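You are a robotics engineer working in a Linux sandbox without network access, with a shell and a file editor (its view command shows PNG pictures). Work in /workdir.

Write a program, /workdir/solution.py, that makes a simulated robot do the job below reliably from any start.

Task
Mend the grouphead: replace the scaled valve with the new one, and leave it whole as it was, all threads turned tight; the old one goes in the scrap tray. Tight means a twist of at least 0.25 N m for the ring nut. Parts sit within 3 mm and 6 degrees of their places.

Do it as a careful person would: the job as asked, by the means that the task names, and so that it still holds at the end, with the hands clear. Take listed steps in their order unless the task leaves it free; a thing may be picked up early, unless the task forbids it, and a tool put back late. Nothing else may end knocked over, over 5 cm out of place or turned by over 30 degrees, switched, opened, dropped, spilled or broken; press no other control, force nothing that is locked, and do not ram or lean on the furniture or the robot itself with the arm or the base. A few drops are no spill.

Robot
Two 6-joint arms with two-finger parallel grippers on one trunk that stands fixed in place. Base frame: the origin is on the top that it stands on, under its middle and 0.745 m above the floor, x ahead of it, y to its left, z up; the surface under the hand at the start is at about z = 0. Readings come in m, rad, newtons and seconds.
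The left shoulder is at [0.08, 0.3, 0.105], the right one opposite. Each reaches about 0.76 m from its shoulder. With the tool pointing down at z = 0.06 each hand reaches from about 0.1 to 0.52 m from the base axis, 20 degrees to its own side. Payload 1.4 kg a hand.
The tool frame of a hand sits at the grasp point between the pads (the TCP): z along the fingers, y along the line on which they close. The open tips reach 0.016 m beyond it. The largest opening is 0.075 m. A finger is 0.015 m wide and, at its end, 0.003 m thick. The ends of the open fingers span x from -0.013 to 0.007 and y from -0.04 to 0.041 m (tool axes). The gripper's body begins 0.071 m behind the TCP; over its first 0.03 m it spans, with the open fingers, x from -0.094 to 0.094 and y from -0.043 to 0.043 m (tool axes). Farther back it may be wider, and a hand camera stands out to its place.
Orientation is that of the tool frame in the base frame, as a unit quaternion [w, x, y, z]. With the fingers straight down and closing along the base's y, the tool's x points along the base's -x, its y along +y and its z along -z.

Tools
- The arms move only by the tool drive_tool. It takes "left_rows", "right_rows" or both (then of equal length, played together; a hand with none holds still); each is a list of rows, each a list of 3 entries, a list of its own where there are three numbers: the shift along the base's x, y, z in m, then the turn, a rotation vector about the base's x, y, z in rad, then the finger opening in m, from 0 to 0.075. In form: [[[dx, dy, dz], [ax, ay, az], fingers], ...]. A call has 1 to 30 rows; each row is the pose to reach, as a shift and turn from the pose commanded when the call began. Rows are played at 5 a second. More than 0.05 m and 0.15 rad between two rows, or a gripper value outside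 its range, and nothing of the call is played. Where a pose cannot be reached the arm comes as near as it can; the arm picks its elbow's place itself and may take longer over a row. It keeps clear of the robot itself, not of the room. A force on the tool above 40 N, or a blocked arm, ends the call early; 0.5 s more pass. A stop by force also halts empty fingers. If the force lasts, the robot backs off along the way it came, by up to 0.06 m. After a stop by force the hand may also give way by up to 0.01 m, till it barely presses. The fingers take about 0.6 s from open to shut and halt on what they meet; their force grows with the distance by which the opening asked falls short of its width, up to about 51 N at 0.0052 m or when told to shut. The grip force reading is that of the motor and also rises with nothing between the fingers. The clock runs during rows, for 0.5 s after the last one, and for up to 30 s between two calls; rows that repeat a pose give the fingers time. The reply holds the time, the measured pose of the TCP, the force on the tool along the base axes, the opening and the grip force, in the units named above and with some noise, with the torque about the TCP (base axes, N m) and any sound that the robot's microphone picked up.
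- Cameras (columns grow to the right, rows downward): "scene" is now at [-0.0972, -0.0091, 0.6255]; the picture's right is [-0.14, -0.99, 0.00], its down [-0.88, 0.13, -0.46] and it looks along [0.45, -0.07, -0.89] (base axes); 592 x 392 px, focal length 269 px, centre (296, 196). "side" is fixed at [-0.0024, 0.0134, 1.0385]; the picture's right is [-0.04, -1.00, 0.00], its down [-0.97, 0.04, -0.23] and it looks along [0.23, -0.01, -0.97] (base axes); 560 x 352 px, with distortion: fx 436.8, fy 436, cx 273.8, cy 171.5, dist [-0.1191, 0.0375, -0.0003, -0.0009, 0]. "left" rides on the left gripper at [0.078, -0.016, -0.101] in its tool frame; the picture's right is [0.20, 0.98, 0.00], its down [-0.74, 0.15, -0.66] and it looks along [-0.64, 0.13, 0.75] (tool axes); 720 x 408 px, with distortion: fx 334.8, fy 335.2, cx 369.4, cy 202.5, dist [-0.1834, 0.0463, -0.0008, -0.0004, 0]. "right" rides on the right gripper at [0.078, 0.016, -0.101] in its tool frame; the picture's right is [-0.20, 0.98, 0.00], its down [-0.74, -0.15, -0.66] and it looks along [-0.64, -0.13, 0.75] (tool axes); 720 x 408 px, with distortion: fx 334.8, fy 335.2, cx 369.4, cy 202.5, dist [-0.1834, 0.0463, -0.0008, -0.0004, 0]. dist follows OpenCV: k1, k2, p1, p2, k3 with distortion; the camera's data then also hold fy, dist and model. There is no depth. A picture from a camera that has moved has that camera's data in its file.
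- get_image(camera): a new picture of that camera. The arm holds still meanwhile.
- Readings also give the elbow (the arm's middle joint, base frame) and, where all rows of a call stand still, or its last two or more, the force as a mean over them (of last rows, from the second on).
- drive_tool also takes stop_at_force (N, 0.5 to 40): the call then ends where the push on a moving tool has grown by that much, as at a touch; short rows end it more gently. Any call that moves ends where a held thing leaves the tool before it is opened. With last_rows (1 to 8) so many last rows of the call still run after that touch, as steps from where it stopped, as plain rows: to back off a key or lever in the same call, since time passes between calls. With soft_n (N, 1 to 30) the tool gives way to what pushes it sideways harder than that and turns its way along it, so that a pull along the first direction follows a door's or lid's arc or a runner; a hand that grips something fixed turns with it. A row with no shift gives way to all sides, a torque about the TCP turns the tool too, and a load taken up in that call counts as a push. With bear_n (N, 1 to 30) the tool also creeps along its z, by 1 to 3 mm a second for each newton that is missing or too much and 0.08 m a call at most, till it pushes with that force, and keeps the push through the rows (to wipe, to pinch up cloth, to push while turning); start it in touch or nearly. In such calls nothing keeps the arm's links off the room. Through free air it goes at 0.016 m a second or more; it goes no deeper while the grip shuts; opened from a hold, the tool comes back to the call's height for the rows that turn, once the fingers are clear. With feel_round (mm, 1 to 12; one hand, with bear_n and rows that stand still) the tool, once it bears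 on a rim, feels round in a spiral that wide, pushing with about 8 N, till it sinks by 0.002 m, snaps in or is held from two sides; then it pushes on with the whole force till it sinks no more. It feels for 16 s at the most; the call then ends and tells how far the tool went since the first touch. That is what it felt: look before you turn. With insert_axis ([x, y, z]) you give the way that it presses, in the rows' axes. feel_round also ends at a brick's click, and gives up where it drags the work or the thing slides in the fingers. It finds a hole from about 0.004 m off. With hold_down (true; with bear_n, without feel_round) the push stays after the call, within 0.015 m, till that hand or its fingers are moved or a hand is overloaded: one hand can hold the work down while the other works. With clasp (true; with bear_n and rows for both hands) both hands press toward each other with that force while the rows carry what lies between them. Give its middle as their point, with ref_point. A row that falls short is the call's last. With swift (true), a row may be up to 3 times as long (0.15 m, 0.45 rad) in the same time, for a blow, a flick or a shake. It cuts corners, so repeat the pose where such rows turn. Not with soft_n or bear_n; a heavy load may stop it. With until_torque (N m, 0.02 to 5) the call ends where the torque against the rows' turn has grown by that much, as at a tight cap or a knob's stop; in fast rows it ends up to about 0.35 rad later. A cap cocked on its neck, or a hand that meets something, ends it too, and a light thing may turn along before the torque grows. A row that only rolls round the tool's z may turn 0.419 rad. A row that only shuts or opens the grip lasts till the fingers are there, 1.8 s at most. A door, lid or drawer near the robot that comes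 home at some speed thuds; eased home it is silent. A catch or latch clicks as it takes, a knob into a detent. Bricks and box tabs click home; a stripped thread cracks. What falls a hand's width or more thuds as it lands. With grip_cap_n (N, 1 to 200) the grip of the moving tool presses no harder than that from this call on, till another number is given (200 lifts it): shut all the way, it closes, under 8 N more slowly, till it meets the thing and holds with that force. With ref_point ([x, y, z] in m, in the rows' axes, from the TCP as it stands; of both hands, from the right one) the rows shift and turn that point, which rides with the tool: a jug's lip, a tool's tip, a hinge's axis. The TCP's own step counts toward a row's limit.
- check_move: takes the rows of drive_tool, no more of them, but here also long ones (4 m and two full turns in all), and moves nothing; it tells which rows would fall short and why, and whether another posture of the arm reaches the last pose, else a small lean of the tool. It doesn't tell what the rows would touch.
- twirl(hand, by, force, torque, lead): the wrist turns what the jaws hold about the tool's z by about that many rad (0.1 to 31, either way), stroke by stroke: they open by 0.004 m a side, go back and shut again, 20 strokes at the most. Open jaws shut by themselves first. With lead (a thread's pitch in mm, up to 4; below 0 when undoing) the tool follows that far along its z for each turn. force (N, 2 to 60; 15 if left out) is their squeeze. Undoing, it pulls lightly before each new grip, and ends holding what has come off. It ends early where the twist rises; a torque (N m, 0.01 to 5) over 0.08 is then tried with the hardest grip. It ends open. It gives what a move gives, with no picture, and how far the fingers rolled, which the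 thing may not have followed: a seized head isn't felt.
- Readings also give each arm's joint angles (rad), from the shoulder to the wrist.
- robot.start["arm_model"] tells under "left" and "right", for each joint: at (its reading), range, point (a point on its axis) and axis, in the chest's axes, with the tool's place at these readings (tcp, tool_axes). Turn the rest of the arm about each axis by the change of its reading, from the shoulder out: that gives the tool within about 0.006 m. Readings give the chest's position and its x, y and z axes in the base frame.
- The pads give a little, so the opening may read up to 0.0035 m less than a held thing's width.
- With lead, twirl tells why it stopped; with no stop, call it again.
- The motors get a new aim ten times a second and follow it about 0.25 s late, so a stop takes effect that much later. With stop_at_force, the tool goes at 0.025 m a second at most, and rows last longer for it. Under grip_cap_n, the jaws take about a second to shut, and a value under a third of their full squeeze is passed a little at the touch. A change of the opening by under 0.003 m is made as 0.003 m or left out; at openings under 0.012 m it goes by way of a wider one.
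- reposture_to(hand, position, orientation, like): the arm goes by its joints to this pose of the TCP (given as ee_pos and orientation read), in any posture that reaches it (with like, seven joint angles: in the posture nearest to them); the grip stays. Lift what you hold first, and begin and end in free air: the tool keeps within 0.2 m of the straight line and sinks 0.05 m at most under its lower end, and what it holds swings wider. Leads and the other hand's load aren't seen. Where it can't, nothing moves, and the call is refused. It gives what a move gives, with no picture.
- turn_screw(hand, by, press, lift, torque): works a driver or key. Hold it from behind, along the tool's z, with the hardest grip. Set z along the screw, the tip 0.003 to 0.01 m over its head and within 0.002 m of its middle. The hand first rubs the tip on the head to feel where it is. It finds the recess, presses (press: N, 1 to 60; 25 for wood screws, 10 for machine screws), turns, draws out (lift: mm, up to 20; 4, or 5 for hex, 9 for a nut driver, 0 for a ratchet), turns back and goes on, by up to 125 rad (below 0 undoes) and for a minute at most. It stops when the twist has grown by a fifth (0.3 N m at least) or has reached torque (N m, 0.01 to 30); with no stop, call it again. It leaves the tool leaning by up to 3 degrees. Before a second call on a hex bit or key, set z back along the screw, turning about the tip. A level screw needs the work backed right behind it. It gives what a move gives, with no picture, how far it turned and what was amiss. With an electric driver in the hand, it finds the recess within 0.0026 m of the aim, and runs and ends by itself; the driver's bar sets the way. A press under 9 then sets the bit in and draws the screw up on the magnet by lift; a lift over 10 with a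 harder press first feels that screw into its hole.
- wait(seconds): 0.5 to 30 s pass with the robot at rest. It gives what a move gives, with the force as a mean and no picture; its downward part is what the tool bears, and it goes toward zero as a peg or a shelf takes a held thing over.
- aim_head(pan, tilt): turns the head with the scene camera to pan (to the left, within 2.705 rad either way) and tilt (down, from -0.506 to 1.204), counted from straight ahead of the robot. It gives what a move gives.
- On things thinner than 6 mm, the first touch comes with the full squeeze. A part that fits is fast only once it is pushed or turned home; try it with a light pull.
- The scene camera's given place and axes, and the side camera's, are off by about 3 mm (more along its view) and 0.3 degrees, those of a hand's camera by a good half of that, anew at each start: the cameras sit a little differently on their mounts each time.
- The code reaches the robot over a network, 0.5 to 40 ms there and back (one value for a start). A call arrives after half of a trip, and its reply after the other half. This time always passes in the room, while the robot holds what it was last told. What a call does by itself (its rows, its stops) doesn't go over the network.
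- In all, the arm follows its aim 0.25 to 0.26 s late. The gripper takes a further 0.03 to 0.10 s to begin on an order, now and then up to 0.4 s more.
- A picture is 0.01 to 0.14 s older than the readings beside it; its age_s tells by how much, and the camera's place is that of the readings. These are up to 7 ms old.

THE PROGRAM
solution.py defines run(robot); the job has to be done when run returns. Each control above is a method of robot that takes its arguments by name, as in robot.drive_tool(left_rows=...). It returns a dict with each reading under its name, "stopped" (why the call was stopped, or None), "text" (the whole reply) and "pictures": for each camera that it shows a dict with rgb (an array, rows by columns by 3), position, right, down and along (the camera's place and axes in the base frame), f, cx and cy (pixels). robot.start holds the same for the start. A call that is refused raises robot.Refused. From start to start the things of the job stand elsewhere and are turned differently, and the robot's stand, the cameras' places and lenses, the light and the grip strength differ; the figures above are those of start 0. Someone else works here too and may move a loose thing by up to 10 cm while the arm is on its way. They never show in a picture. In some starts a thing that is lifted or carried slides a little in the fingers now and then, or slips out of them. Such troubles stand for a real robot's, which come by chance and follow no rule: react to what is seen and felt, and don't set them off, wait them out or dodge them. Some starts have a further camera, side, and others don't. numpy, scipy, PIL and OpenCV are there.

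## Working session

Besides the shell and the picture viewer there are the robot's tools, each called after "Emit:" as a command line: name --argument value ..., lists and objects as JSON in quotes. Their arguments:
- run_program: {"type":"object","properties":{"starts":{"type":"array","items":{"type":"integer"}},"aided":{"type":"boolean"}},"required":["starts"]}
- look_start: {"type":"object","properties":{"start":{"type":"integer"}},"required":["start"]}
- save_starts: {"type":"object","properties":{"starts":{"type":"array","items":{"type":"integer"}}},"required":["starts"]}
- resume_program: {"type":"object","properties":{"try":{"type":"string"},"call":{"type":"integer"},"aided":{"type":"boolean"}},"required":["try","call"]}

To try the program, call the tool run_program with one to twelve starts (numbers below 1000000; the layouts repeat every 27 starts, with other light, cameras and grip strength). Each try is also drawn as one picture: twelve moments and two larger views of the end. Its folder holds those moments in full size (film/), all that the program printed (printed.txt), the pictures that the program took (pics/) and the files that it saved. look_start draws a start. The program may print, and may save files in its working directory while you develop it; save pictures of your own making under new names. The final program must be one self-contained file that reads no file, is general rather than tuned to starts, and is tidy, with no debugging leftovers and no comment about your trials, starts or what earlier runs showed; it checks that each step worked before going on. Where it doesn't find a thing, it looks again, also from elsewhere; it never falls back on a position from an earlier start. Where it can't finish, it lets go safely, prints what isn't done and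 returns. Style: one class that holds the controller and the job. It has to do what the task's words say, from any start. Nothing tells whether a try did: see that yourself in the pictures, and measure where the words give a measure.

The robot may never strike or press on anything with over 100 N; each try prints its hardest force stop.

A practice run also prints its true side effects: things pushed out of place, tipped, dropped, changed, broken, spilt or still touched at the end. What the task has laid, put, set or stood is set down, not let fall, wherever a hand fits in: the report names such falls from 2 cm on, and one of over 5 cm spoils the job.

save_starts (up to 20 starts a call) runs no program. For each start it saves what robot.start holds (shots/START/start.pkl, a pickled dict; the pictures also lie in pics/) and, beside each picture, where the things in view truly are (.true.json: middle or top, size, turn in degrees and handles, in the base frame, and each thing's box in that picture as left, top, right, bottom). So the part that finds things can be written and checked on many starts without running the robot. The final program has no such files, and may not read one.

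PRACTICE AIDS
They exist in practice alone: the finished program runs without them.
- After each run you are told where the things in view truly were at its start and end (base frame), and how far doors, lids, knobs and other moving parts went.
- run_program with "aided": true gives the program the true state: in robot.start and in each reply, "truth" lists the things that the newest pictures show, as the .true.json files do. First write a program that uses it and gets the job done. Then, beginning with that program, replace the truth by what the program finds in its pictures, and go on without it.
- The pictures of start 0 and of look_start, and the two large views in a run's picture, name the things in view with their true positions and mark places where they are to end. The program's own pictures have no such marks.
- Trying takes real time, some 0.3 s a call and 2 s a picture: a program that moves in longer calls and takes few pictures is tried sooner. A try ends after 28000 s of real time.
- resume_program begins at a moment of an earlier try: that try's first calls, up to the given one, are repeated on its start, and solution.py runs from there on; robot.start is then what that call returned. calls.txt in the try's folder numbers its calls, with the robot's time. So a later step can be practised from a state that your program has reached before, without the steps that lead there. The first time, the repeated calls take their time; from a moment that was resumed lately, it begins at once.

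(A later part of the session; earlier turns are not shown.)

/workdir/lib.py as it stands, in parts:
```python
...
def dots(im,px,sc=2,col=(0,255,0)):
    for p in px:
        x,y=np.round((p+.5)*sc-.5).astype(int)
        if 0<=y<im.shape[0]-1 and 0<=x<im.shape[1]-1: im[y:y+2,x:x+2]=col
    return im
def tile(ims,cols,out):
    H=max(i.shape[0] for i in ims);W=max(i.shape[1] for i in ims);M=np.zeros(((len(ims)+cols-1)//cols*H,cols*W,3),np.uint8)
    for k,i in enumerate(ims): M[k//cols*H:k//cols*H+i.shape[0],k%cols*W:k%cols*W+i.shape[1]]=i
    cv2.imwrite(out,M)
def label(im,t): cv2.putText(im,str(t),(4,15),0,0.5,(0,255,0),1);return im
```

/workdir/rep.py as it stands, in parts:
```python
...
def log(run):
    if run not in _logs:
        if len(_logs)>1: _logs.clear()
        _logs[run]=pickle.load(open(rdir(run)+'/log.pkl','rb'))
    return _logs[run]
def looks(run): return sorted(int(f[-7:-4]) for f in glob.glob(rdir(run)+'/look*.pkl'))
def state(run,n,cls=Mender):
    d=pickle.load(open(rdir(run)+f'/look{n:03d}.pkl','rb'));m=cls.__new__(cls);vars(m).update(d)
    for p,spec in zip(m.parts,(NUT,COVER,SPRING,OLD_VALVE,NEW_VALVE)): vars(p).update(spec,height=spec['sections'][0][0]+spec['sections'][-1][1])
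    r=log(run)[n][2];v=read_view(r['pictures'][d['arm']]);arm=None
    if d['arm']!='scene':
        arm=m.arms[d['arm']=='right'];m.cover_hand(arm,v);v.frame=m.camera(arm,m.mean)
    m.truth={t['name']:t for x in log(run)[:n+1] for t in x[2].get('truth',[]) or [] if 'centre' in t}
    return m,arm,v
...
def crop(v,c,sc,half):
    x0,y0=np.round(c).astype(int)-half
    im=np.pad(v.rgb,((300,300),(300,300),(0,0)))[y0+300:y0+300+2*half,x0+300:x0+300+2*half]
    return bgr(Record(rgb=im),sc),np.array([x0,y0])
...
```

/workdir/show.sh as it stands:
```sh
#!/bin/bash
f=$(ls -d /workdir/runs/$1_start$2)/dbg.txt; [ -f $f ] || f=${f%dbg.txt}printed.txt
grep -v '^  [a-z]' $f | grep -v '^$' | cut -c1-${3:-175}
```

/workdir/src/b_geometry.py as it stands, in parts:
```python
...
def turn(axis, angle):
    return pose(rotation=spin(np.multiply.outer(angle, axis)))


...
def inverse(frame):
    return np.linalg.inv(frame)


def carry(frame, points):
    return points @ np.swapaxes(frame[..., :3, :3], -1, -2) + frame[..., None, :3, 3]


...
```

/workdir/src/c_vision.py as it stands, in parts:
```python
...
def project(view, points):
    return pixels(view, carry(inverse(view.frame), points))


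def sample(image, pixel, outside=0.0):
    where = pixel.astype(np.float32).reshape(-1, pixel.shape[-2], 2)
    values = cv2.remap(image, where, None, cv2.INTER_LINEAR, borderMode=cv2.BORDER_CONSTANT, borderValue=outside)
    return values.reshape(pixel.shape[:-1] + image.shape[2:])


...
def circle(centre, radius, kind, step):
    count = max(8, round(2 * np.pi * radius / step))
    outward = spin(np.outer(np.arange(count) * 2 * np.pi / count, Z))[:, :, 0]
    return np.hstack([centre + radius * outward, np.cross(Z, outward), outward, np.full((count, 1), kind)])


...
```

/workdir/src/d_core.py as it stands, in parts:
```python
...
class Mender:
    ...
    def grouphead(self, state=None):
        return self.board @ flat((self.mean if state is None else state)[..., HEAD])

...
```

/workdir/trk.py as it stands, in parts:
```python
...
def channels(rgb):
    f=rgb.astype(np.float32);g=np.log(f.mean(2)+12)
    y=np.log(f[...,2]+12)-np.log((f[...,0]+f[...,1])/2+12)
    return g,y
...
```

Emit:
run_program --starts '[152,153,154,155,156,157,158,159,160,161,162,164]' --aided true

```text
start 152: the program ran to its end; ended at 1068 s after 576 calls; force stops 0; side effects: none; picture: runs/029_start152/film.png
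truly, at the start (base frame, m): new valve middle [0.441, -0.09, 0.043], turned -89.0 degrees; valve cover middle [0.35, 0.125, 0.108], turned -90.0 degrees; ring nut middle [0.35, 0.125, 0.096], turned -90.0 degrees; scrap tray top [0.311, -0.059, 0.016], turned 110.0 degrees; spare grouphead middle [0.328, 0.125, 0.055], turned -90.0 degrees; grouphead leaflet middle [0.594, 0.212, 0.133], turned -93.0 degrees; white parts board middle [0.335, 0.125, 0.014], turned -90.0 degrees; scrap tray middle [0.311, -0.059, 0.023], turned -70.0 degrees
truly, at the end (base frame, m): new valve middle [0.351, 0.125, 0.091], turned 65.0 degrees; valve cover middle [0.35, 0.125, 0.108], turned -90.0 degrees; ring nut middle [0.35, 0.125, 0.096], turned 106.0 degrees; scaled valve middle [0.305, -0.067, 0.025], turned 41.0 degrees; scrap tray top [0.311, -0.059, 0.016], turned 110.0 degrees; scrap tray middle [0.311, -0.059, 0.023], turned -70.0 degrees; spare grouphead middle [0.328, 0.125, 0.055], turned -90.0 degrees; white parts board middle [0.335, 0.125, 0.014], turned -90.0 degrees; grouphead leaflet middle [0.594, 0.212, 0.133], turned -93.0 degrees
Mishap: the new valve slipped out of the fingers
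Mishap: the new valve is no longer where it was
Mishap: the valve spring slipped out of the fingers
Mishap: the valve cover slipped out of the fingers
Mishap: the valve cover does not go down
Mishap: the valve cover does not go down
Mishap: the ring nut slipped out of the fingers
The grouphead is mended.

start 153: the program ran to its end; ended at 923 s after 496 calls; force stops 0; side effects: none; picture: runs/029_start153/film.png
truly, at the start (base frame, m): new valve middle [0.414, -0.097, 0.031], turned 28.0 degrees; valve cover middle [0.3, 0.075, 0.108], turned -90.0 degrees; ring nut middle [0.3, 0.075, 0.096], turned -90.0 degrees; scrap tray top [0.252, -0.087, 0.016], turned 154.0 degrees; grouphead leaflet middle [0.549, 0.192, 0.133], turned -88.0 degrees; spare grouphead middle [0.278, 0.075, 0.055], turned -90.0 degrees; white parts board middle [0.285, 0.075, 0.014], turned -90.0 degrees; scrap tray middle [0.252, -0.087, 0.023], turned -26.0 degrees
truly, at the end (base frame, m): valve cover middle [0.299, 0.075, 0.108], turned -71.0 degrees; ring nut middle [0.3, 0.075, 0.096], turned 91.0 degrees; scaled valve middle [0.253, -0.086, 0.025], turned -109.0 degrees; scrap tray top [0.252, -0.087, 0.016], turned 154.0 degrees; scrap tray middle [0.252, -0.087, 0.023], turned -26.0 degrees; spare grouphead middle [0.277, 0.075, 0.055], turned -90.0 degrees; grouphead leaflet middle [0.549, 0.192, 0.133], turned -88.0 degrees; white parts board middle [0.285, 0.075, 0.014], turned -90.0 degrees
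Mishap: the new valve slipped out of the fingers
Mishap: the valve spring slipped out of the fingers
Mishap: the valve cover slipped out of the fingers
Mishap: the valve cover does not go down
Mishap: the ring nut slipped out of the fingers
The grouphead is mended.

start 154: the program ran to its end; ended at 966 s after 534 calls; force stops 0; side effects: none; picture: runs/029_start154/film.png
truly, at the start (base frame, m): new valve middle [0.388, -0.091, 0.043], turned 153.0 degrees; valve cover middle [0.3, 0.075, 0.108], turned -90.0 degrees; ring nut middle [0.3, 0.075, 0.096], turned -90.0 degrees; scrap tray top [0.23, -0.09, 0.016], turned 90.0 degrees; grouphead leaflet middle [0.548, 0.196, 0.133], turned -84.0 degrees; spare grouphead middle [0.278, 0.075, 0.055], turned -90.0 degrees; white parts board middle [0.285, 0.075, 0.014], turned -90.0 degrees; scrap tray middle [0.23, -0.09, 0.023], turned -90.0 degrees
truly, at the end (base frame, m): new valve middle [0.3, 0.076, 0.091], turned -159.0 degrees; valve cover middle [0.3, 0.075, 0.108], turned -101.0 degrees; ring nut middle [0.3, 0.075, 0.096], turned 7.0 degrees; scaled valve middle [0.234, -0.094, 0.025], turned -139.0 degrees; scrap tray top [0.23, -0.09, 0.016], turned 90.0 degrees; scrap tray middle [0.23, -0.09, 0.023], turned -90.0 degrees; spare grouphead middle [0.278, 0.075, 0.055], turned -90.0 degrees; grouphead leaflet middle [0.548, 0.196, 0.133], turned -84.0 degrees; white parts board middle [0.285, 0.075, 0.014], turned -90.0 degrees
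Mishap: the new valve slipped out of the fingers
Mishap: the valve spring slipped out of the fingers
Mishap: the valve cover slipped out of the fingers
Mishap: the valve cover does not go down
Mishap: the valve cover does not go down
Mishap: the ring nut slipped out of the fingers
The grouphead is mended.

start 155: the program ran to its end; ended at 787 s after 459 calls; force stops 0; side effects: none; picture: runs/029_start155/film.png
truly, at the start (base frame, m): new valve middle [0.38, -0.209, 0.043], turned -97.0 degrees; valve cover middle [0.35, 0.025, 0.108], turned -90.0 degrees; ring nut middle [0.35, 0.025, 0.096], turned -90.0 degrees; scrap tray top [0.328, -0.117, 0.016], turned -76.0 degrees; scrap tray middle [0.328, -0.117, 0.023], turned 104.0 degrees; spare grouphead middle [0.328, 0.025, 0.055], turned -90.0 degrees; white parts board middle [0.335, 0.025, 0.014], turned -90.0 degrees; grouphead leaflet middle [0.608, 0.036, 0.133], turned -88.0 degrees
truly, at the end (base frame, m): new valve middle [0.35, 0.025, 0.091], turned -65.0 degrees; valve cover middle [0.35, 0.025, 0.108], turned -87.0 degrees; ring nut middle [0.35, 0.025, 0.096], turned -82.0 degrees; scaled valve middle [0.33, -0.114, 0.025], turned 68.0 degrees; scrap tray top [0.328, -0.117, 0.016], turned -76.0 degrees; scrap tray middle [0.328, -0.117, 0.023], turned 104.0 degrees; spare grouphead middle [0.328, 0.025, 0.055], turned -90.0 degrees; white parts board middle [0.335, 0.025, 0.014], turned -90.0 degrees
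Mishap: the ring nut slipped out of the fingers
Mishap: the valve spring slipped out of the fingers
Mishap: the scaled valve slipped out of the fingers
Mishap: the valve cover slipped out of the fingers
The grouphead is mended.

start 156: the program ran to its end; ended at 887 s after 490 calls; force stops 0; side effects: none; picture: runs/029_start156/film.png
truly, at the start (base frame, m): new valve middle [0.38, -0.194, 0.009], turned 76.0 degrees; valve cover middle [0.35, 0.125, 0.108], turned -90.0 degrees; ring nut middle [0.35, 0.125, 0.096], turned -90.0 degrees; scrap tray top [0.28, -0.04, 0.016], turned 90.0 degrees; spare grouphead middle [0.328, 0.125, 0.055], turned -90.0 degrees; white parts board middle [0.335, 0.125, 0.014], turned -90.0 degrees; grouphead leaflet middle [0.608, 0.232, 0.133], turned -92.0 degrees; scrap tray middle [0.28, -0.04, 0.023], turned -90.0 degrees
truly, at the end (base frame, m): new valve middle [0.349, 0.125, 0.091], turned 45.0 degrees; valve cover middle [0.35, 0.124, 0.108], turned -62.0 degrees; ring nut middle [0.35, 0.125, 0.096], turned 146.0 degrees; scaled valve middle [0.274, -0.043, 0.025], turned 12.0 degrees; scrap tray top [0.28, -0.04, 0.016], turned 90.0 degrees; scrap tray middle [0.28, -0.04, 0.023], turned -90.0 degrees; spare grouphead middle [0.327, 0.125, 0.055], turned -90.0 degrees; white parts board middle [0.335, 0.125, 0.014], turned -90.0 degrees; grouphead leaflet middle [0.608, 0.232, 0.133], turned -92.0 degrees
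Mishap: the ring nut slipped out of the fingers
Mishap: the new valve slipped out of the fingers
Mishap: the valve spring slipped out of the fingers
Mishap: the valve cover slipped out of the fingers
Mishap: the ring nut slipped out of the fingers
The grouphead is mended.

start 157: the program ran to its end; ended at 771 s after 429 calls; force stops 0; side effects: none; picture: runs/029_start157/film.png
truly, at the start (base frame, m): new valve middle [0.392, -0.108, 0.043], turned 179.0 degrees; valve cover middle [0.35, 0.125, 0.108], turned -90.0 degrees; ring nut middle [0.35, 0.125, 0.096], turned -90.0 degrees; scrap tray top [0.28, -0.04, 0.016], turned 90.0 degrees; grouphead leaflet middle [0.581, 0.27, 0.133], turned -90.0 degrees; spare grouphead middle [0.328, 0.125, 0.055], turned -90.0 degrees; white parts board middle [0.335, 0.125, 0.014], turned -90.0 degrees; scrap tray middle [0.28, -0.04, 0.023], turned -90.0 degrees
truly, at the end (base frame, m): new valve middle [0.349, 0.125, 0.091], turned -165.0 degrees; valve cover middle [0.35, 0.125, 0.108], turned -113.0 degrees; ring nut middle [0.35, 0.125, 0.096], turned 73.0 degrees; scaled valve middle [0.284, -0.034, 0.025], turned 35.0 degrees; scrap tray top [0.28, -0.04, 0.016], turned 90.0 degrees; scrap tray middle [0.28, -0.04, 0.023], turned -90.0 degrees; spare grouphead middle [0.328, 0.125, 0.055], turned -90.0 degrees; white parts board middle [0.335, 0.125, 0.014], turned -90.0 degrees; grouphead leaflet middle [0.581, 0.27, 0.133], turned -90.0 degrees
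Mishap: the ring nut slipped out of the fingers
Mishap: the valve spring slipped out of the fingers
Mishap: the scaled valve slipped out of the fingers
Mishap: the valve cover slipped out of the fingers
Mishap: the ring nut slipped out of the fingers
The grouphead is mended.

start 158: the program ran to its end; ended at 1233 s after 580 calls; force stops 0; side effects: none; picture: runs/029_start158/film.png
truly, at the start (base frame, m): new valve middle [0.367, -0.226, 0.043], turned 32.0 degrees; valve cover middle [0.35, -0.025, 0.108], turned -90.0 degrees; ring nut middle [0.35, -0.025, 0.096], turned -90.0 degrees; scrap tray top [0.28, -0.19, 0.016], turned 90.0 degrees; scrap tray middle [0.28, -0.19, 0.023], turned -90.0 degrees; spare grouphead middle [0.328, -0.025, 0.055], turned -90.0 degrees; white parts board middle [0.335, -0.025, 0.014], turned -90.0 degrees; grouphead leaflet middle [0.599, 0.065, 0.133], turned -90.0 degrees
truly, at the end (base frame, m): new valve middle [0.351, -0.026, 0.091], turned 56.0 degrees; valve cover middle [0.35, -0.026, 0.108], turned -101.0 degrees; ring nut middle [0.35, -0.025, 0.096], turned -77.0 degrees; scaled valve middle [0.284, -0.184, 0.025], turned 77.0 degrees; scrap tray top [0.28, -0.19, 0.016], turned 90.0 degrees; scrap tray middle [0.28, -0.19, 0.023], turned -90.0 degrees; spare grouphead middle [0.328, -0.025, 0.055], turned -90.0 degrees; white parts board middle [0.335, -0.025, 0.014], turned -90.0 degrees
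Mishap: the ring nut slipped out of the fingers
Mishap: the valve spring slipped out of the fingers
Mishap: the valve spring is not to be seen
Mishap: the valve spring is not to be seen
Mishap: the scaled valve slipped out of the fingers
Mishap: the valve spring slipped out of the fingers
Mishap: the valve cover slipped out of the fingers
The grouphead is mended.

start 159: the program ran to its end; ended at 868 s after 462 calls; force stops 0; side effects: none; picture: runs/029_start159/film.png
truly, at the start (base frame, m): new valve middle [0.36, -0.067, 0.021], turned 159.0 degrees; valve cover middle [0.3, 0.075, 0.108], turned -90.0 degrees; ring nut middle [0.3, 0.075, 0.096], turned -90.0 degrees; scrap tray top [0.23, -0.09, 0.016], turned 90.0 degrees; grouphead leaflet middle [0.531, 0.112, 0.133], turned -88.0 degrees; spare grouphead middle [0.278, 0.075, 0.055], turned -90.0 degrees; white parts board middle [0.285, 0.075, 0.014], turned -90.0 degrees; scrap tray middle [0.23, -0.09, 0.023], turned -90.0 degrees
truly, at the end (base frame, m): new valve middle [0.3, 0.075, 0.091], turned -5.0 degrees; valve cover middle [0.3, 0.075, 0.108], turned -61.0 degrees; ring nut middle [0.3, 0.075, 0.096], turned 68.0 degrees; scaled valve middle [0.232, -0.088, 0.025], turned -139.0 degrees; scrap tray top [0.23, -0.09, 0.016], turned 90.0 degrees; scrap tray middle [0.23, -0.09, 0.023], turned -90.0 degrees; spare grouphead middle [0.278, 0.075, 0.055], turned -90.0 degrees; white parts board middle [0.285, 0.075, 0.014], turned -90.0 degrees; grouphead leaflet middle [0.531, 0.112, 0.133], turned -88.0 degrees
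Mishap: the new valve slipped out of the fingers
Mishap: the valve spring slipped out of the fingers
Mishap: the valve cover slipped out of the fingers
Mishap: the ring nut slipped out of the fingers
The grouphead is mended.

start 160: the program ran to its end; ended at 958 s after 475 calls; force stops 0; side effects: none; picture: runs/029_start160/film.png
truly, at the start (base frame, m): new valve middle [0.411, -0.141, 0.017], turned 78.0 degrees; valve cover middle [0.3, 0.075, 0.108], turned -90.0 degrees; ring nut middle [0.3, 0.075, 0.096], turned -90.0 degrees; scrap tray top [0.23, -0.09, 0.016], turned 90.0 degrees; grouphead leaflet middle [0.531, 0.218, 0.133], turned -90.0 degrees; spare grouphead middle [0.278, 0.075, 0.055], turned -90.0 degrees; white parts board middle [0.285, 0.075, 0.014], turned -90.0 degrees; scrap tray middle [0.23, -0.09, 0.023], turned -90.0 degrees
truly, at the end (base frame, m): new valve middle [0.3, 0.076, 0.091], turned -94.0 degrees; valve cover middle [0.299, 0.076, 0.108], turned -113.0 degrees; ring nut middle [0.3, 0.075, 0.096], turned 85.0 degrees; scaled valve middle [0.23, -0.083, 0.025], turned -138.0 degrees; scrap tray top [0.23, -0.09, 0.016], turned 90.0 degrees; scrap tray middle [0.23, -0.09, 0.023], turned -90.0 degrees; grouphead leaflet middle [0.531, 0.218, 0.133], turned -90.0 degrees; spare grouphead middle [0.277, 0.075, 0.055], turned -90.0 degrees; white parts board middle [0.285, 0.075, 0.014], turned -90.0 degrees
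Mishap: the new valve slipped out of the fingers
Mishap: the new valve is no longer where it was
Mishap: the valve spring slipped out of the fingers
Mishap: the valve cover slipped out of the fingers
Mishap: the ring nut slipped out of the fingers
The grouphead is mended.

start 161: the program ran to its end; ended at 1181 s after 545 calls; force stops 0; side effects: none; picture: runs/029_start161/film.png
truly, at the start (base frame, m): new valve middle [0.251, -0.321, 0.009], turned -28.0 degrees; valve cover middle [0.3, 0.025, 0.108], turned -90.0 degrees; ring nut middle [0.3, 0.025, 0.096], turned -90.0 degrees; scrap tray top [0.247, -0.131, 0.016], turned 72.0 degrees; scrap tray middle [0.247, -0.131, 0.023], turned -108.0 degrees; grouphead leaflet middle [0.55, 0.096, 0.133], turned -94.0 degrees; spare grouphead middle [0.278, 0.025, 0.055], turned -90.0 degrees; white parts board middle [0.285, 0.025, 0.014], turned -90.0 degrees
truly, at the end (base frame, m): new valve middle [0.299, 0.026, 0.091], turned 154.0 degrees; valve cover middle [0.3, 0.025, 0.108], turned -80.0 degrees; ring nut middle [0.3, 0.025, 0.096], turned 39.0 degrees; scaled valve middle [0.239, -0.13, 0.025], turned 69.0 degrees; scrap tray top [0.247, -0.131, 0.016], turned 72.0 degrees; scrap tray middle [0.247, -0.131, 0.023], turned -108.0 degrees; spare grouphead middle [0.278, 0.025, 0.055], turned -90.0 degrees; white parts board middle [0.285, 0.025, 0.014], turned -90.0 degrees; grouphead leaflet middle [0.55, 0.096, 0.133], turned -94.0 degrees
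Mishap: the new valve slipped out of the fingers
Mishap: the valve spring slipped out of the fingers
Mishap: the valve cover slipped out of the fingers
Mishap: the valve cover does not go down
Mishap: the ring nut is no longer where it was
Mishap: the ring nut slipped out of the fingers
The grouphead is mended.

start 162: the program ran to its end; ended at 1970 s after 752 calls; force stops 0; side effects: none; picture: runs/029_start162/film.png
truly, at the start (base frame, m): new valve middle [0.301, -0.079, 0.043], turned -7.0 degrees; valve cover middle [0.3, 0.125, 0.108], turned -90.0 degrees; ring nut middle [0.3, 0.125, 0.096], turned -90.0 degrees; scrap tray top [0.23, -0.04, 0.016], turned 90.0 degrees; grouphead leaflet middle [0.532, 0.165, 0.133], turned -90.0 degrees; spare grouphead middle [0.278, 0.125, 0.055], turned -90.0 degrees; white parts board middle [0.285, 0.125, 0.014], turned -90.0 degrees; scrap tray middle [0.23, -0.04, 0.023], turned -90.0 degrees
truly, at the end (base frame, m): new valve middle [0.3, 0.125, 0.091], turned 3.0 degrees; valve cover middle [0.299, 0.125, 0.108], turned -62.0 degrees; ring nut middle [0.3, 0.125, 0.096], turned 66.0 degrees; scaled valve middle [0.224, -0.043, 0.025], turned 7.0 degrees; scrap tray top [0.23, -0.04, 0.016], turned 90.0 degrees; scrap tray middle [0.23, -0.04, 0.023], turned -90.0 degrees; spare grouphead middle [0.277, 0.125, 0.055], turned -90.0 degrees; white parts board middle [0.285, 0.125, 0.014], turned -90.0 degrees; grouphead leaflet middle [0.532, 0.165, 0.133], turned -90.0 degrees
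Mishap: the ring nut slipped out of the fingers
Mishap: the ring nut slipped out of the fingers
Mishap: the valve cover slipped out of the fingers
Mishap: the valve spring slipped out of the fingers
Mishap: the scaled valve slipped out of the fingers
Mishap: the new valve slipped out of the fingers
Mishap: the valve spring is no longer where it was
Mishap: no arm can move the valve spring
Mishap: no arm can move the valve spring
The grouphead is mended.

start 164: the program ran to its end; ended at 955 s after 505 calls; force stops 0; side effects: none; picture: runs/029_start164/film.png
truly, at the start (base frame, m): new valve middle [0.41, -0.05, 0.017], turned -146.0 degrees; valve cover middle [0.3, 0.125, 0.108], turned -90.0 degrees; ring nut middle [0.3, 0.125, 0.096], turned -90.0 degrees; scrap tray top [0.256, -0.009, 0.016], turned 88.0 degrees; grouphead leaflet middle [0.544, 0.22, 0.133], turned -85.0 degrees; spare grouphead middle [0.278, 0.125, 0.055], turned -90.0 degrees; white parts board middle [0.285, 0.125, 0.014], turned -90.0 degrees; scrap tray middle [0.256, -0.009, 0.023], turned -92.0 degrees
truly, at the end (base frame, m): new valve middle [0.301, 0.125, 0.091], turned -115.0 degrees; valve cover middle [0.3, 0.125, 0.108], turned -109.0 degrees; ring nut middle [0.3, 0.125, 0.096], turned 137.0 degrees; scaled valve middle [0.256, -0.008, 0.025], turned -110.0 degrees; scrap tray top [0.256, -0.009, 0.016], turned 88.0 degrees; spare grouphead middle [0.278, 0.125, 0.055], turned -90.0 degrees; white parts board middle [0.285, 0.125, 0.014], turned -90.0 degrees; scrap tray middle [0.256, -0.009, 0.023], turned -92.0 degrees; grouphead leaflet middle [0.544, 0.22, 0.133], turned -85.0 degrees
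Mishap: the new valve slipped out of the fingers
Mishap: the new valve slipped out of the fingers
Mishap: the valve spring slipped out of the fingers
Mishap: the valve cover slipped out of the fingers
Mishap: the ring nut slipped out of the fingers
The grouphead is mended.
```

```bash
cd /workdir; grep -h -A1 "^NEG" runs/029_start*/dbg.txt | grep on_stack | cut -c1-75 | sort -k3,4; ./show.sh 029 153 150 | grep -v '^ plan.*none' | awk '/put_in new valve/{f=1} f' | head -24; python - <<'E'
from rep import *
L=log((29,153))
for n,x in enumerate(L):
    for t in x[2].get('truth',[]) or []:
        if t['name']=='new valve' and n>200 and x[0]=='get_image': last=(n,t['centre'],t['tilt']);print(last,end=' ')
E
```

```text
 on_stack 160 new valve views 2 merit 0.49 [  2.7 -14.7  21.4] err [-67.9 1
 on_stack 164 new valve views 2 merit 0.57 [  2.5 -15.7  34.9] err [-120.2 
 on_stack 166 new valve views 2 merit 0.62 [ 12.9 -20.9  23.7] err [-87.3 2
 on_stack 170 new valve views 2 merit 0.65 [ 1.8 15.4 36.2] err [-100.3  16
 on_stack 182 new valve views 2 merit 0.73 [23.8  4.9 25.3] err [-27.5 320.
 on_stack 337 ring nut views 2 merit 0.52 [ 6.2  1.6 23.8] err [  66.7 -196
 on_stack 370 ring nut views 2 merit 0.44 [-0.4  0.2 15.9] err [  54.3 -198
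 on_stack 371 ring nut views 2 merit 0.49 [-0.9  1.  16.3] err [  54.5 -197
 on_stack 416 ring nut views 2 merit 0.40 [ 0.4  0.4 -1.6] err [  54.9 -198
 on_stack 461 ring nut views 2 merit 0.42 [-0.6 -0.6 16.6] err [  55.9 -199
 on_stack 278 valve cover views 2 merit 0.52 [ 4.6 -2.1  1.3] err [ -61.7 -
 on_stack 290 valve cover views 2 merit 0.49 [-0.7 -7.5 23. ] err [ -75.3 -
 on_stack 291 valve cover views 2 merit 0.52 [-8.2 11.5 13.1] err [ -76.8 -
 on_stack 316 valve cover views 2 merit 0.53 [-6.8  2.6  2.1] err [ -71.7 -
 on_stack 319 valve cover views 2 merit 0.51 [-3.3  7.7 24. ] err [ -79.3 -
 on_stack 228 valve spring views 2 merit 0.59 [-4.4 -2.7 19.7] err [   0.4 
 on_stack 238 valve spring views 2 merit 0.45 [-12.4  -1.9  23. ] err [  -3
 on_stack 241 valve spring views 2 merit 0.48 [-2.1  2.3 13.7] err [   6.5 
 on_stack 265 valve spring views 2 merit 0.52 [-11.   -2.4  21.6] err [   5
 on_stack 269 valve spring views 2 merit 0.50 [-7.6 -2.3 21.7] err [  10.9 
== step 159 put_in new valve
FAULT ('neg', 'put_in', 'new valve')
NEG
 on_stack 164 new valve views 2 merit 0.57 [  2.5 -15.7  34.9] err [-120.2  173.2   88.5] tilt 37/0
 plan new valve: right cost 0.52 lean 15 pitch 15 gape 0.038 tip None inhand [15.5  0.  55.9] 1.9s
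 confirm 167 new valve 89/98 moved [0.  0.2 0.1] before err [ 1.1 -0.5 -0.1] tilt 0/0 after err [ 1.1 -0.3 -0.1] tilt 0/0
FAULT ('lift', 'put_in', 'new valve')
Mishap: the new valve slipped out of the fingers
 near 182 new valve [450. -94.  25.] merit 1.26 [457.3 -98.7  10.1] err [ 1.1 -0.3  1.1] tilt 98/99 49s
 plan new valve: right cost 5.32 lean 61 pitch 38 gape 0.038 tip 0.0015 inhand [-46.6   0.   41.8] 10.9s
 plan new valve: right cost 9.59 lean 118 pitch 20 gape 0.052 tip 0.005 inhand [11.3  0.   3.8] 5.3s
 confirm 184 new valve 69/95 moved [0.3 0.5 0. ] before err [ 1.1 -0.3  1.1] tilt 98/99 after err [1.4 0.2 1.2] tilt 98/99
 lower 189 None n=3 miss [-1.8 -0.4  3. ] F [2.3, 2.9, 9.7]
 held 195 new valve seen 0.58 foot [ 0.  -0.9  0.3] before err [-0.7 -0.   1.3] tilt 99/100 after err [-0.3 -0.9  1.5] tilt 99/100
 lower 202 new valve n=2 miss [-0.8 -0.8  2.5] F [3.2, 7.3, 3.6]
 plan new valve: left cost 5.00 lean 61 pitch 38 gape 0.038 tip 0.0015 inhand [-46.6   0.   41.8] 7.0s
 confirm 209 new valve 82/99 moved [ 0.8 -0.8  0.5] before err [-0.8 -0.8 -0. ] tilt 99/99 after err [-0.  -1.7  0.5] tilt 99/99
 lower 213 None n=2 miss [ 0.4 -0.3  2.4] F [-2.2, -0.5, 8.9]
 held 219 new valve seen 0.71 foot [-0.1 -0.8 -1.9] before err [-1.  -0.8  2. ] tilt 1/0 after err [-0.9 -1.   0.1] tilt 1/0
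 held 221 new valve seen 0.68 foot [-0.1 -0.1 -0.2] before err [-0.8 -0.5 -0.4] tilt 0/1 after err [-0.9 -0.6 -0.6] tilt 0/1
 lower 229 new valve n=7 miss [-0.8 -0.4 -1.5] F [-1.8, 0.1, 2.9]
 on_stack 234 new valve views 1 merit 0.66 [-1.2  1.   4.8] err [-1.5  1.1  4.8] tilt 1/0
== step 234 put_in valve spring
FAULT ('neg', 'put_in', 'valve spring')
(209, [0.205, 0.195, 0.021], 99) (219, [0.303, 0.077, 0.141], 0) (221, [0.3, 0.077, 0.134], 1) (234, [0.3, 0.075, 0.091], 0) (236, [0.3, 0.075, 0.091], 0) (238, [0.3, 0.075, 0.091], 0) (241, [0.3, 0.075, 0.091], 0) (252, [0.3, 0.075, 0.091], 0) (254, [0.3, 0.075, 0.091], 0) (256, [0.3, 0.075, 0.091], 0) (258, [0.3, 0.075, 0.091], 0) (266, [0.3, 0.075, 0.091], 0) (267, [0.3, 0.075, 0.091], 0) (287, [0.299, 0.076, 0.091], 0) (289, [0.299, 0.076, 0.091], 0) (291, [0.299, 0.076, 0.091], 0) (294, [0.299, 0.076, 0.091], 0) (305, [0.299, 0.076, 0.091], 0) (307, [0.299, 0.076, 0.091], 0) (309, [0.299, 0.076, 0.091], 0) (311, [0.299, 0.076, 0.091], 0) (319, [0.299, 0.076, 0.091], 0) (320, [0.299, 0.076, 0.091], 0) (347, [0.299, 0.075, 0.091], 0) (350, [0.299, 0.075, 0.091], 0) (352, [0.299, 0.075, 0.091], 0) (366, [0.299, 0.075, 0.091], 0) (368, [0.299, 0.075, 0.091], 0) (370, [0.299, 0.075, 0.091], 0) (373, [0.299, 0.075, 0.091], 0) (383, [0.299, 0.075, 0.091], 0) (385, [0.299, 0.075, 0.091], 0) (388, [0.299, 0.075, 0.091], 0) (391, [0.299, 0.075, 0.091], 0) (400, [0.299, 0.075, 0.091], 0) (402, [0.299, 0.075, 0.091], 0) (418, [0.299, 0.075, 0.091], 0) (420, [0.299, 0.075, 0.091], 0) (423, [0.299, 0.075, 0.091], 0) (432, [0.299, 0.075, 0.091], 0) (441, [0.299, 0.075, 0.091], 0) (450, [0.299, 0.075, 0.091], 0) (458, [0.299, 0.075, 0.091], 0) (468, [0.299, 0.075, 0.091], 0) (476, [0.299, 0.075, 0.091], 0) 
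```

```bash
cd /workdir; ./show.sh 029 158 150 | grep -v '^ plan.*none' | awk '/take_off valve spring/{f=1} f' | head -50
```

```text
== step 165 take_off valve spring
 plan valve spring: right cost 1.00 lean 10 pitch 10 gape 0.046 tip None inhand [ 6.8 -0.  37.4] 3.3s
FAULT ('lift', 'take_off', 'valve spring')
Mishap: the valve spring slipped out of the fingers
 on_stack 180 valve spring views 2 merit 0.43 [-7.6 -3.8 13.8] err [-3.8 -8.1 12.4] tilt 22/0
 near 184 valve spring [300. -48.  25.] merit 0.00 [300.  -48.   44.7] err [-47.7 -22.7 -53.3] tilt 0/0 8s
 near 184 valve spring [352. -28.  25.] merit 0.00 [352.  -28.   44.7] err [  4.3  -2.7 -53.3] tilt 0/0 1s
 near 189 valve spring [292. 146.  25.] merit 0.08 [292.  144.2  19.4] err [-55.7 169.4 -78.6] tilt 91/0 56s
 near 192 valve spring [452. -30.  25.] merit 0.40 [463.3 -37.1   8.1] err [115.6 -11.9 -89.9] tilt 89/0 31s
 near 192 valve spring [347.2 -24.1  25. ] merit 0.00 [347.2 -24.1  44.7] err [ -0.5   1.2 -53.3] tilt 0/0 1s
 near 195 valve spring [350. -60.  25.] merit 0.38 [327.  -81.9  35.1] err [-20.7 -56.6 -62.9] tilt 91/0 42s
 near 198 valve spring [380.   0.  25.] merit 0.29 [399.   25.3  33.8] err [ 51.3  50.6 -64.2] tilt 90/0 30s
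 near 201 valve spring [320. -60.  25.] merit 0.38 [326.3 -79.6  34.5] err [-21.4 -54.3 -63.5] tilt 89/0 25s
 near 203 valve spring [380. -60.  25.] merit 0.35 [381.6 -87.   36.7] err [ 33.8 -61.8 -61.3] tilt 89/0 20s
 near 206 valve spring [440. -30.  25.] merit 0.41 [463.2 -25.4   8.2] err [115.5  -0.2 -89.8] tilt 89/0 20s
 near 209 valve spring [440.   0.  25.] merit 0.38 [465.8  21.2   7.9] err [118.1  46.4 -90.1] tilt 92/0 35s
 near 212 valve spring [440. -60.  25.] merit 0.28 [467.4 -62.9   9.1] err [119.7 -37.6 -88.9] tilt 89/0 32s
 near 216 valve spring [ 320. -150.   25.] merit 0.25 [ 306.6 -155.7   21.7] err [ -41.2 -130.5  -76.3] tilt 90/0 27s
 near 220 valve spring [ 320. -180.   25.] merit 0.40 [ 304.8 -157.1   24.6] err [ -42.9 -131.8  -73.4] tilt 92/0 43s
Mishap: the valve spring is not to be seen
 on_stack 224 valve spring views 2 merit 0.44 [-6.8  3.5 14.6] err [-3.5 -5.  11.5] tilt 33/0
 near 228 valve spring [300. -48.  25.] merit 0.00 [300.  -48.   44.7] err [-47.7 -22.7 -53.3] tilt 0/0 8s
 near 228 valve spring [352. -28.  25.] merit 0.00 [352.  -28.   44.7] err [  4.3  -2.7 -53.3] tilt 0/0 1s
 near 231 valve spring [452. -30.  25.] merit 0.40 [463.5 -33.5   8.4] err [115.7  -8.2 -89.6] tilt 90/0 38s
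 near 236 valve spring [292. 150.  25.] merit 0.04 [280.  146.8  17.7] err [-67.7 172.1 -80.3] tilt 89/0 40s
 near 236 valve spring [347.2 -24.1  25. ] merit 0.00 [347.2 -24.1  44.7] err [ -0.5   1.2 -53.3] tilt 0/0 0s
 near 239 valve spring [350. -60.  25.] merit 0.39 [337.3 -81.5  34.9] err [-10.5 -56.2 -63.1] tilt 91/0 33s
 near 242 valve spring [380.   0.  25.] merit 0.26 [383.   18.9  46.6] err [ 35.3  44.1 -51.4] tilt 3/0 34s
 near 245 valve spring [320. -60.  25.] merit 0.38 [322.6 -79.7  34.7] err [-25.1 -54.5 -63.3] tilt 91/0 36s
 near 247 valve spring [380. -60.  25.] merit 0.33 [382.6 -85.8  34.2] err [ 34.8 -60.5 -63.8] tilt 90/0 29s
 near 250 valve spring [440. -30.  25.] merit 0.41 [463.2 -27.4   8.1] err [115.5  -2.2 -89.9] tilt 90/0 31s
 near 253 valve spring [440.   0.  25.] merit 0.34 [466.3  18.    7.1] err [118.5  43.3 -90.9] tilt 92/0 32s
 near 256 valve spring [440. -60.  25.] merit 0.28 [467.3 -57.5   9.2] err [119.5 -32.2 -88.8] tilt 89/0 37s
 near 260 valve spring [ 320. -150.   25.] merit 0.25 [ 306.7 -155.7   21.4] err [ -41.1 -130.5  -76.6] tilt 91/0 33s
 near 264 valve spring [ 320. -180.   25.] merit 0.39 [ 305.1 -157.2   23.9] err [ -42.6 -131.9  -74.1] tilt 92/0 38s
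Mishap: the valve spring is not to be seen
 on_stack 268 valve spring views 2 merit 1.00 [0. 0. 0.] err [-0.9  0.9  0. ] tilt 0/0
 plan valve spring: right cost 1.03 lean 10 pitch 10 gape 0.046 tip None inhand [ 6.8  0.  37.4] 1.0s
 held 278 valve spring seen 0.68 foot [0.2 0.6 1.1] before err [-0.3  1.1 -0. ] tilt 1/1 after err [-0.2  1.6  1.1] tilt 1/1
 lower 283 valve spring n=2 miss [0.2 0.2 1.8] F [5.1, 9.6, 5.4]
== step 286 scrap scaled valve
 plan scaled valve: right cost 1.59 lean 44 pitch 44 gape 0.038 tip None inhand [-38.7   0.   40.7] 4.8s
FAULT ('lift', 'scrap', 'scaled valve')
Mishap: the scaled valve slipped out of the fingers
 on_stack 301 scaled valve views 2 merit 1.07 [0.  0.4 0.9] err [-0.5  0.   0.9] tilt 1/0
 plan scaled valve: right cost 1.60 lean 44 pitch 44 gape 0.038 tip None inhand [-38.7   0.   40.7] 6.4s
 held 311 scaled valve seen 0.83 foot [-1.5 -0.5  1.3] before err [2.2 0.2 1.1] tilt 75/74 after err [ 0.5 -0.2  1.9] tilt 76/74
 lower 316 scaled valve n=2 miss [6.4 1.2 1.2] F [-1.9, -2.2, 3.6]
 near 323 scaled valve [ 284.7 -189.7   31.2] merit 1.31 [ 281.1 -182.8   26. ] err [0.4 0.4 1. ] tilt 100/99 18s
== step 323 put_in new valve
```

```bash
cd /workdir; ./show.sh 029 162 150 | grep -v '^ plan.*none' | awk '/put_in new valve/{f=1} f' | grep -v "near.*merit 0.[0-4]" | head -60
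```

```text
== step 234 put_in new valve
 plan new valve: left cost 0.46 lean 10 pitch 10 gape 0.038 tip None inhand [10.4 -0.  57.1] 0.9s
 confirm 238 new valve 82/98 moved [ 0.1  0.6 -0. ] before err [-0.6 -0.4  0.7] tilt 0/0 after err [-0.5  0.2  0.6] tilt 0/0
FAULT ('carry', 'put_in', 'new valve')
Mishap: the new valve slipped out of the fingers
 on_stack 256 new valve views 2 merit 0.87 [-0.2  0.1  0.4] err [-0.1  1.2  0.3] tilt 1/0
== step 256 put_in valve spring
 plan valve spring: left cost 0.54 lean 5 pitch 5 gape 0.046 tip None inhand [ 3.4  0.  37.8] 1.0s
 confirm 258 valve spring 28/60 moved [-0.8  0.2 -0.1] before err [ 1.3  1.  -1. ] tilt 0/0 after 
Mishap: the valve spring is no longer where it was
 near 264 valve spring [362. 322.  25.] merit 0.54 [364.4 324.5  30.6] err [ 1.3  1.4 -0.4] tilt 3/0 44s
 near 282 valve spring [364.4 324.1  25. ] merit 0.56 [363.3 324.2  30.7] err [ 0.3  1.1 -0.3] tilt 3/0 54s
 near 287 valve spring [380. 240.  25.] merit 0.71 [422.8 249.6  10. ] err [ 59.7 -73.5 -21. ] tilt 90/0 43s
 near 293 valve spring [380. 180.  25.] merit 0.60 [418.3 206.1  14.6] err [  55.3 -117.   -16.4] tilt 91/0 31s
 near 299 valve spring [380. 150.  25.] merit 0.61 [417.5 174.4  17.7] err [  54.5 -148.7  -13.3] tilt 90/0 31s
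 near 323 valve spring [380.  90.  25.] merit 0.64 [420.5 116.8  12.7] err [  57.4 -206.3  -18.3] tilt 89/0 23s
 plan valve spring: left cost 0.85 lean 5 pitch 5 gape 0.046 tip None inhand [ 3.4  0.  37.8] 1.4s
 plan valve spring: left cost 4.50 lean 55 pitch 35 gape 0.046 tip 0.0015 inhand [-28.2  -0.   32.5] 4.2s
 plan valve spring: left cost 0.85 lean 5 pitch 5 gape 0.046 tip None inhand [ 3.4  0.  37.8] 1.5s
 plan valve spring: left cost 4.50 lean 55 pitch 35 gape 0.046 tip 0.0015 inhand [-28.2  -0.   32.5] 4.7s
 plan valve spring: left cost 0.85 lean 5 pitch 5 gape 0.046 tip None inhand [ 3.4  0.  37.8] 1.5s
 plan valve spring: left cost 4.50 lean 55 pitch 35 gape 0.046 tip 0.0015 inhand [-28.2  -0.   32.5] 4.0s
Mishap: no arm can move the valve spring
 near 345 valve spring [362. 322.  25.] merit 0.58 [364.3 324.6  30.2] err [ 1.2  1.5 -0.8] tilt 5/0 27s
 near 355 valve spring [422.8 249.6  25. ] merit 0.63 [420.2 263.9  12.7] err [ 57.2 -59.2 -18.3] tilt 91/0 18s
 near 359 valve spring [380. 240.  25.] merit 0.71 [422.5 247.6  10.7] err [ 59.4 -75.5 -20.3] tilt 90/0 18s
 near 368 valve spring [380. 180.  25.] merit 0.60 [418.4 206.8  14.5] err [  55.4 -116.3  -16.5] tilt 92/0 21s
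 near 374 valve spring [380. 150.  25.] merit 0.58 [411.7 164.8  27.4] err [  48.7 -158.3   -3.6] tilt 91/0 17s
 near 393 valve spring [380.  90.  25.] merit 0.62 [421.8  80.5  11.4] err [  58.7 -242.6  -19.6] tilt 88/0 19s
 plan valve spring: left cost 0.85 lean 5 pitch 5 gape 0.046 tip None inhand [ 3.4  0.  37.8] 1.2s
 plan valve spring: left cost 4.50 lean 55 pitch 35 gape 0.046 tip 0.0015 inhand [-28.2  -0.   32.5] 3.8s
 plan valve spring: left cost 0.85 lean 5 pitch 5 gape 0.046 tip None inhand [ 3.4  0.  37.8] 1.2s
 plan valve spring: left cost 4.50 lean 55 pitch 35 gape 0.046 tip 0.0015 inhand [-28.2  -0.   32.5] 3.2s
 plan valve spring: left cost 0.85 lean 5 pitch 5 gape 0.046 tip None inhand [ 3.4  0.  37.8] 1.3s
 plan valve spring: left cost 4.50 lean 55 pitch 35 gape 0.046 tip 0.0015 inhand [-28.2  -0.   32.5] 3.5s
Mishap: no arm can move the valve spring
 near 417 valve spring [362. 320.  25.] merit 0.64 [363.1 324.3  30.3] err [ 0.   1.2 -0.7] tilt 4/0 22s
 near 427 valve spring [422.5 247.6  25. ] merit 0.66 [420.9 268.9  11.7] err [ 57.8 -54.2 -19.3] tilt 91/0 18s
 near 431 valve spring [380. 240.  25.] merit 0.71 [425.4 244.2   7.3] err [ 62.4 -78.9 -23.7] tilt 90/0 21s
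 near 440 valve spring [380. 180.  25.] merit 0.60 [418.1 204.3  14.8] err [  55.1 -118.8  -16.2] tilt 91/0 26s
 near 446 valve spring [380. 150.  25.] merit 0.61 [416.9 168.   18.9] err [  53.8 -155.1  -12.1] tilt 90/0 17s
 near 465 valve spring [380.  90.  25.] merit 0.61 [422.1  78.9  11.1] err [  59.  -244.2  -19.9] tilt 89/0 21s
 plan valve spring: left cost 0.85 lean 5 pitch 5 gape 0.046 tip None inhand [ 3.4  0.  37.8] 1.3s
 plan valve spring: left cost 4.50 lean 55 pitch 35 gape 0.046 tip 0.0015 inhand [-28.2  -0.   32.5] 3.3s
 plan valve spring: left cost 0.85 lean 5 pitch 5 gape 0.046 tip None inhand [ 3.4  0.  37.8] 1.3s
 plan valve spring: left cost 4.50 lean 55 pitch 35 gape 0.046 tip 0.0015 inhand [-28.2  -0.   32.5] 3.9s
 plan valve spring: left cost 0.85 lean 5 pitch 5 gape 0.046 tip None inhand [ 3.4  0.  37.8] 1.4s
 plan valve spring: left cost 4.50 lean 55 pitch 35 gape 0.046 tip 0.0015 inhand [-28.2  -0.   32.5] 3.3s
Mishap: no arm can move the valve spring
 near 489 valve spring [364. 322.  25.] merit 0.66 [363.1 324.4  29.9] err [ 0.1  1.3 -1.1] tilt 4/0 26s
 near 499 valve spring [420.9 268.9  25. ] merit 0.66 [419.9 277.5  13. ] err [ 56.9 -45.6 -18. ] tilt 91/0 15s
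 near 503 valve spring [380. 240.  25.] merit 0.74 [422.3 250.8  10.4] err [ 59.2 -72.3 -20.6] tilt 91/0 19s
 near 512 valve spring [380. 180.  25.] merit 0.60 [418.2 205.3  14.8] err [  55.2 -117.8  -16.2] tilt 91/0 22s
 near 518 valve spring [380. 150.  25.] merit 0.57 [412.  166.   27.2] err [  48.9 -157.1   -3.8] tilt 90/0 15s
 near 539 valve spring [380.  90.  25.] merit 0.63 [420.7 112.4  12.1] err [  57.7 -210.7  -18.9] tilt 88/0 18s
 plan valve spring: left cost 0.55 lean 5 pitch 2 gape 0.046 tip None inhand [ 3.4 -0.  37.8] 0.3s
 confirm 552 valve spring 35/60 moved [ 0.9 -0.5  0.3] before err [ 0.1  1.3 -1.1] tilt 4/0 after err [ 1.   0.8 -0.8] tilt 4/0
 held 561 valve spring seen 0.37 foot [ 0.7 -0.6 -0. ] before err [ 1.4 -0.4 -1.4] tilt 0/3 after err [ 2.  -1.  -1.4] tilt 0/3
 held 562 valve spring seen 0.42 foot [ 0.7 -0.4  0.3] before err [ 1.4 -0.3 -1.3] tilt 0/3 after err [ 1.9 -0.6 -1.1] tilt 1/3
 lower 571 valve spring n=7 miss [-0.4  0.1 -0.9] F [0.4, -0.2, 4.5]
```

```bash
cd /workdir; cat > t2.py <<'E'
from rep import *
ims=[]
run=(29,158)
for n0 in (180,224,268):
  for n in [k for k in looks(run) if k<=n0][-2:]:
    m,arm,v=state(run,n)
    head=m.grouphead();x,y,_=(inverse(head)@v.frame)[:3,3]
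    sides=head@turn(Z,np.arctan2(y,x)+np.array([-0.85,0,0.85]))
    coils=project(v,carry(sides,np.linspace((0.007,0,0.002),(0.007,0,0.015),30)+MOUTH_TOP*Z))
    rim=project(v,carry(head,circle(MOUTH_TOP*Z,0.0155,ANY,0.002)[:,:3]))
    c,l=(np.median(sample(v.channels[k],coils),1) for k in (BRASS,DARK))
    print(n,c,l-np.median(sample(v.channels[DARK],rim)))
    im,o=crop(v,coils[1,15],5,45);dots(im,coils.reshape(-1,2)[::4]-o,5);ims.append(label(im,n))
run=(29,162)
for n in [k for k in looks(run) if 258<=k<=264 or 283<k<=287]:
    m,arm,v=state(run,n)
    if arm is None: continue
    p=np.array([[0.364,0.324,0.03]]) if n<270 else np.array([[0.4228,0.2496,0.01]])
    ims.append(label(crop(v,project(v,p)[0],5,45)[0],n))
tile(ims,4,'v1.png')
E
python t2.py
```

```text
178 [-0.0592 -0.1058 -0.1067] [ 0.3519 -0.0909 -0.2678]
180 [-0.0587 -0.0934 -0.0794] [-0.0762 -0.6401 -0.361 ]
222 [-0.0656 -0.0856 -0.0954] [ 0.3839 -0.1295 -0.2717]
224 [-0.0657 -0.102  -0.0735] [-0.0724 -0.501  -0.2947]
266 [-0.0587 -0.0925 -0.0889] [ 0.3808 -0.0281 -0.2422]
268 [-0.0684 -0.0826 -0.0721] [-0.0596 -0.5382 -0.3585]
```

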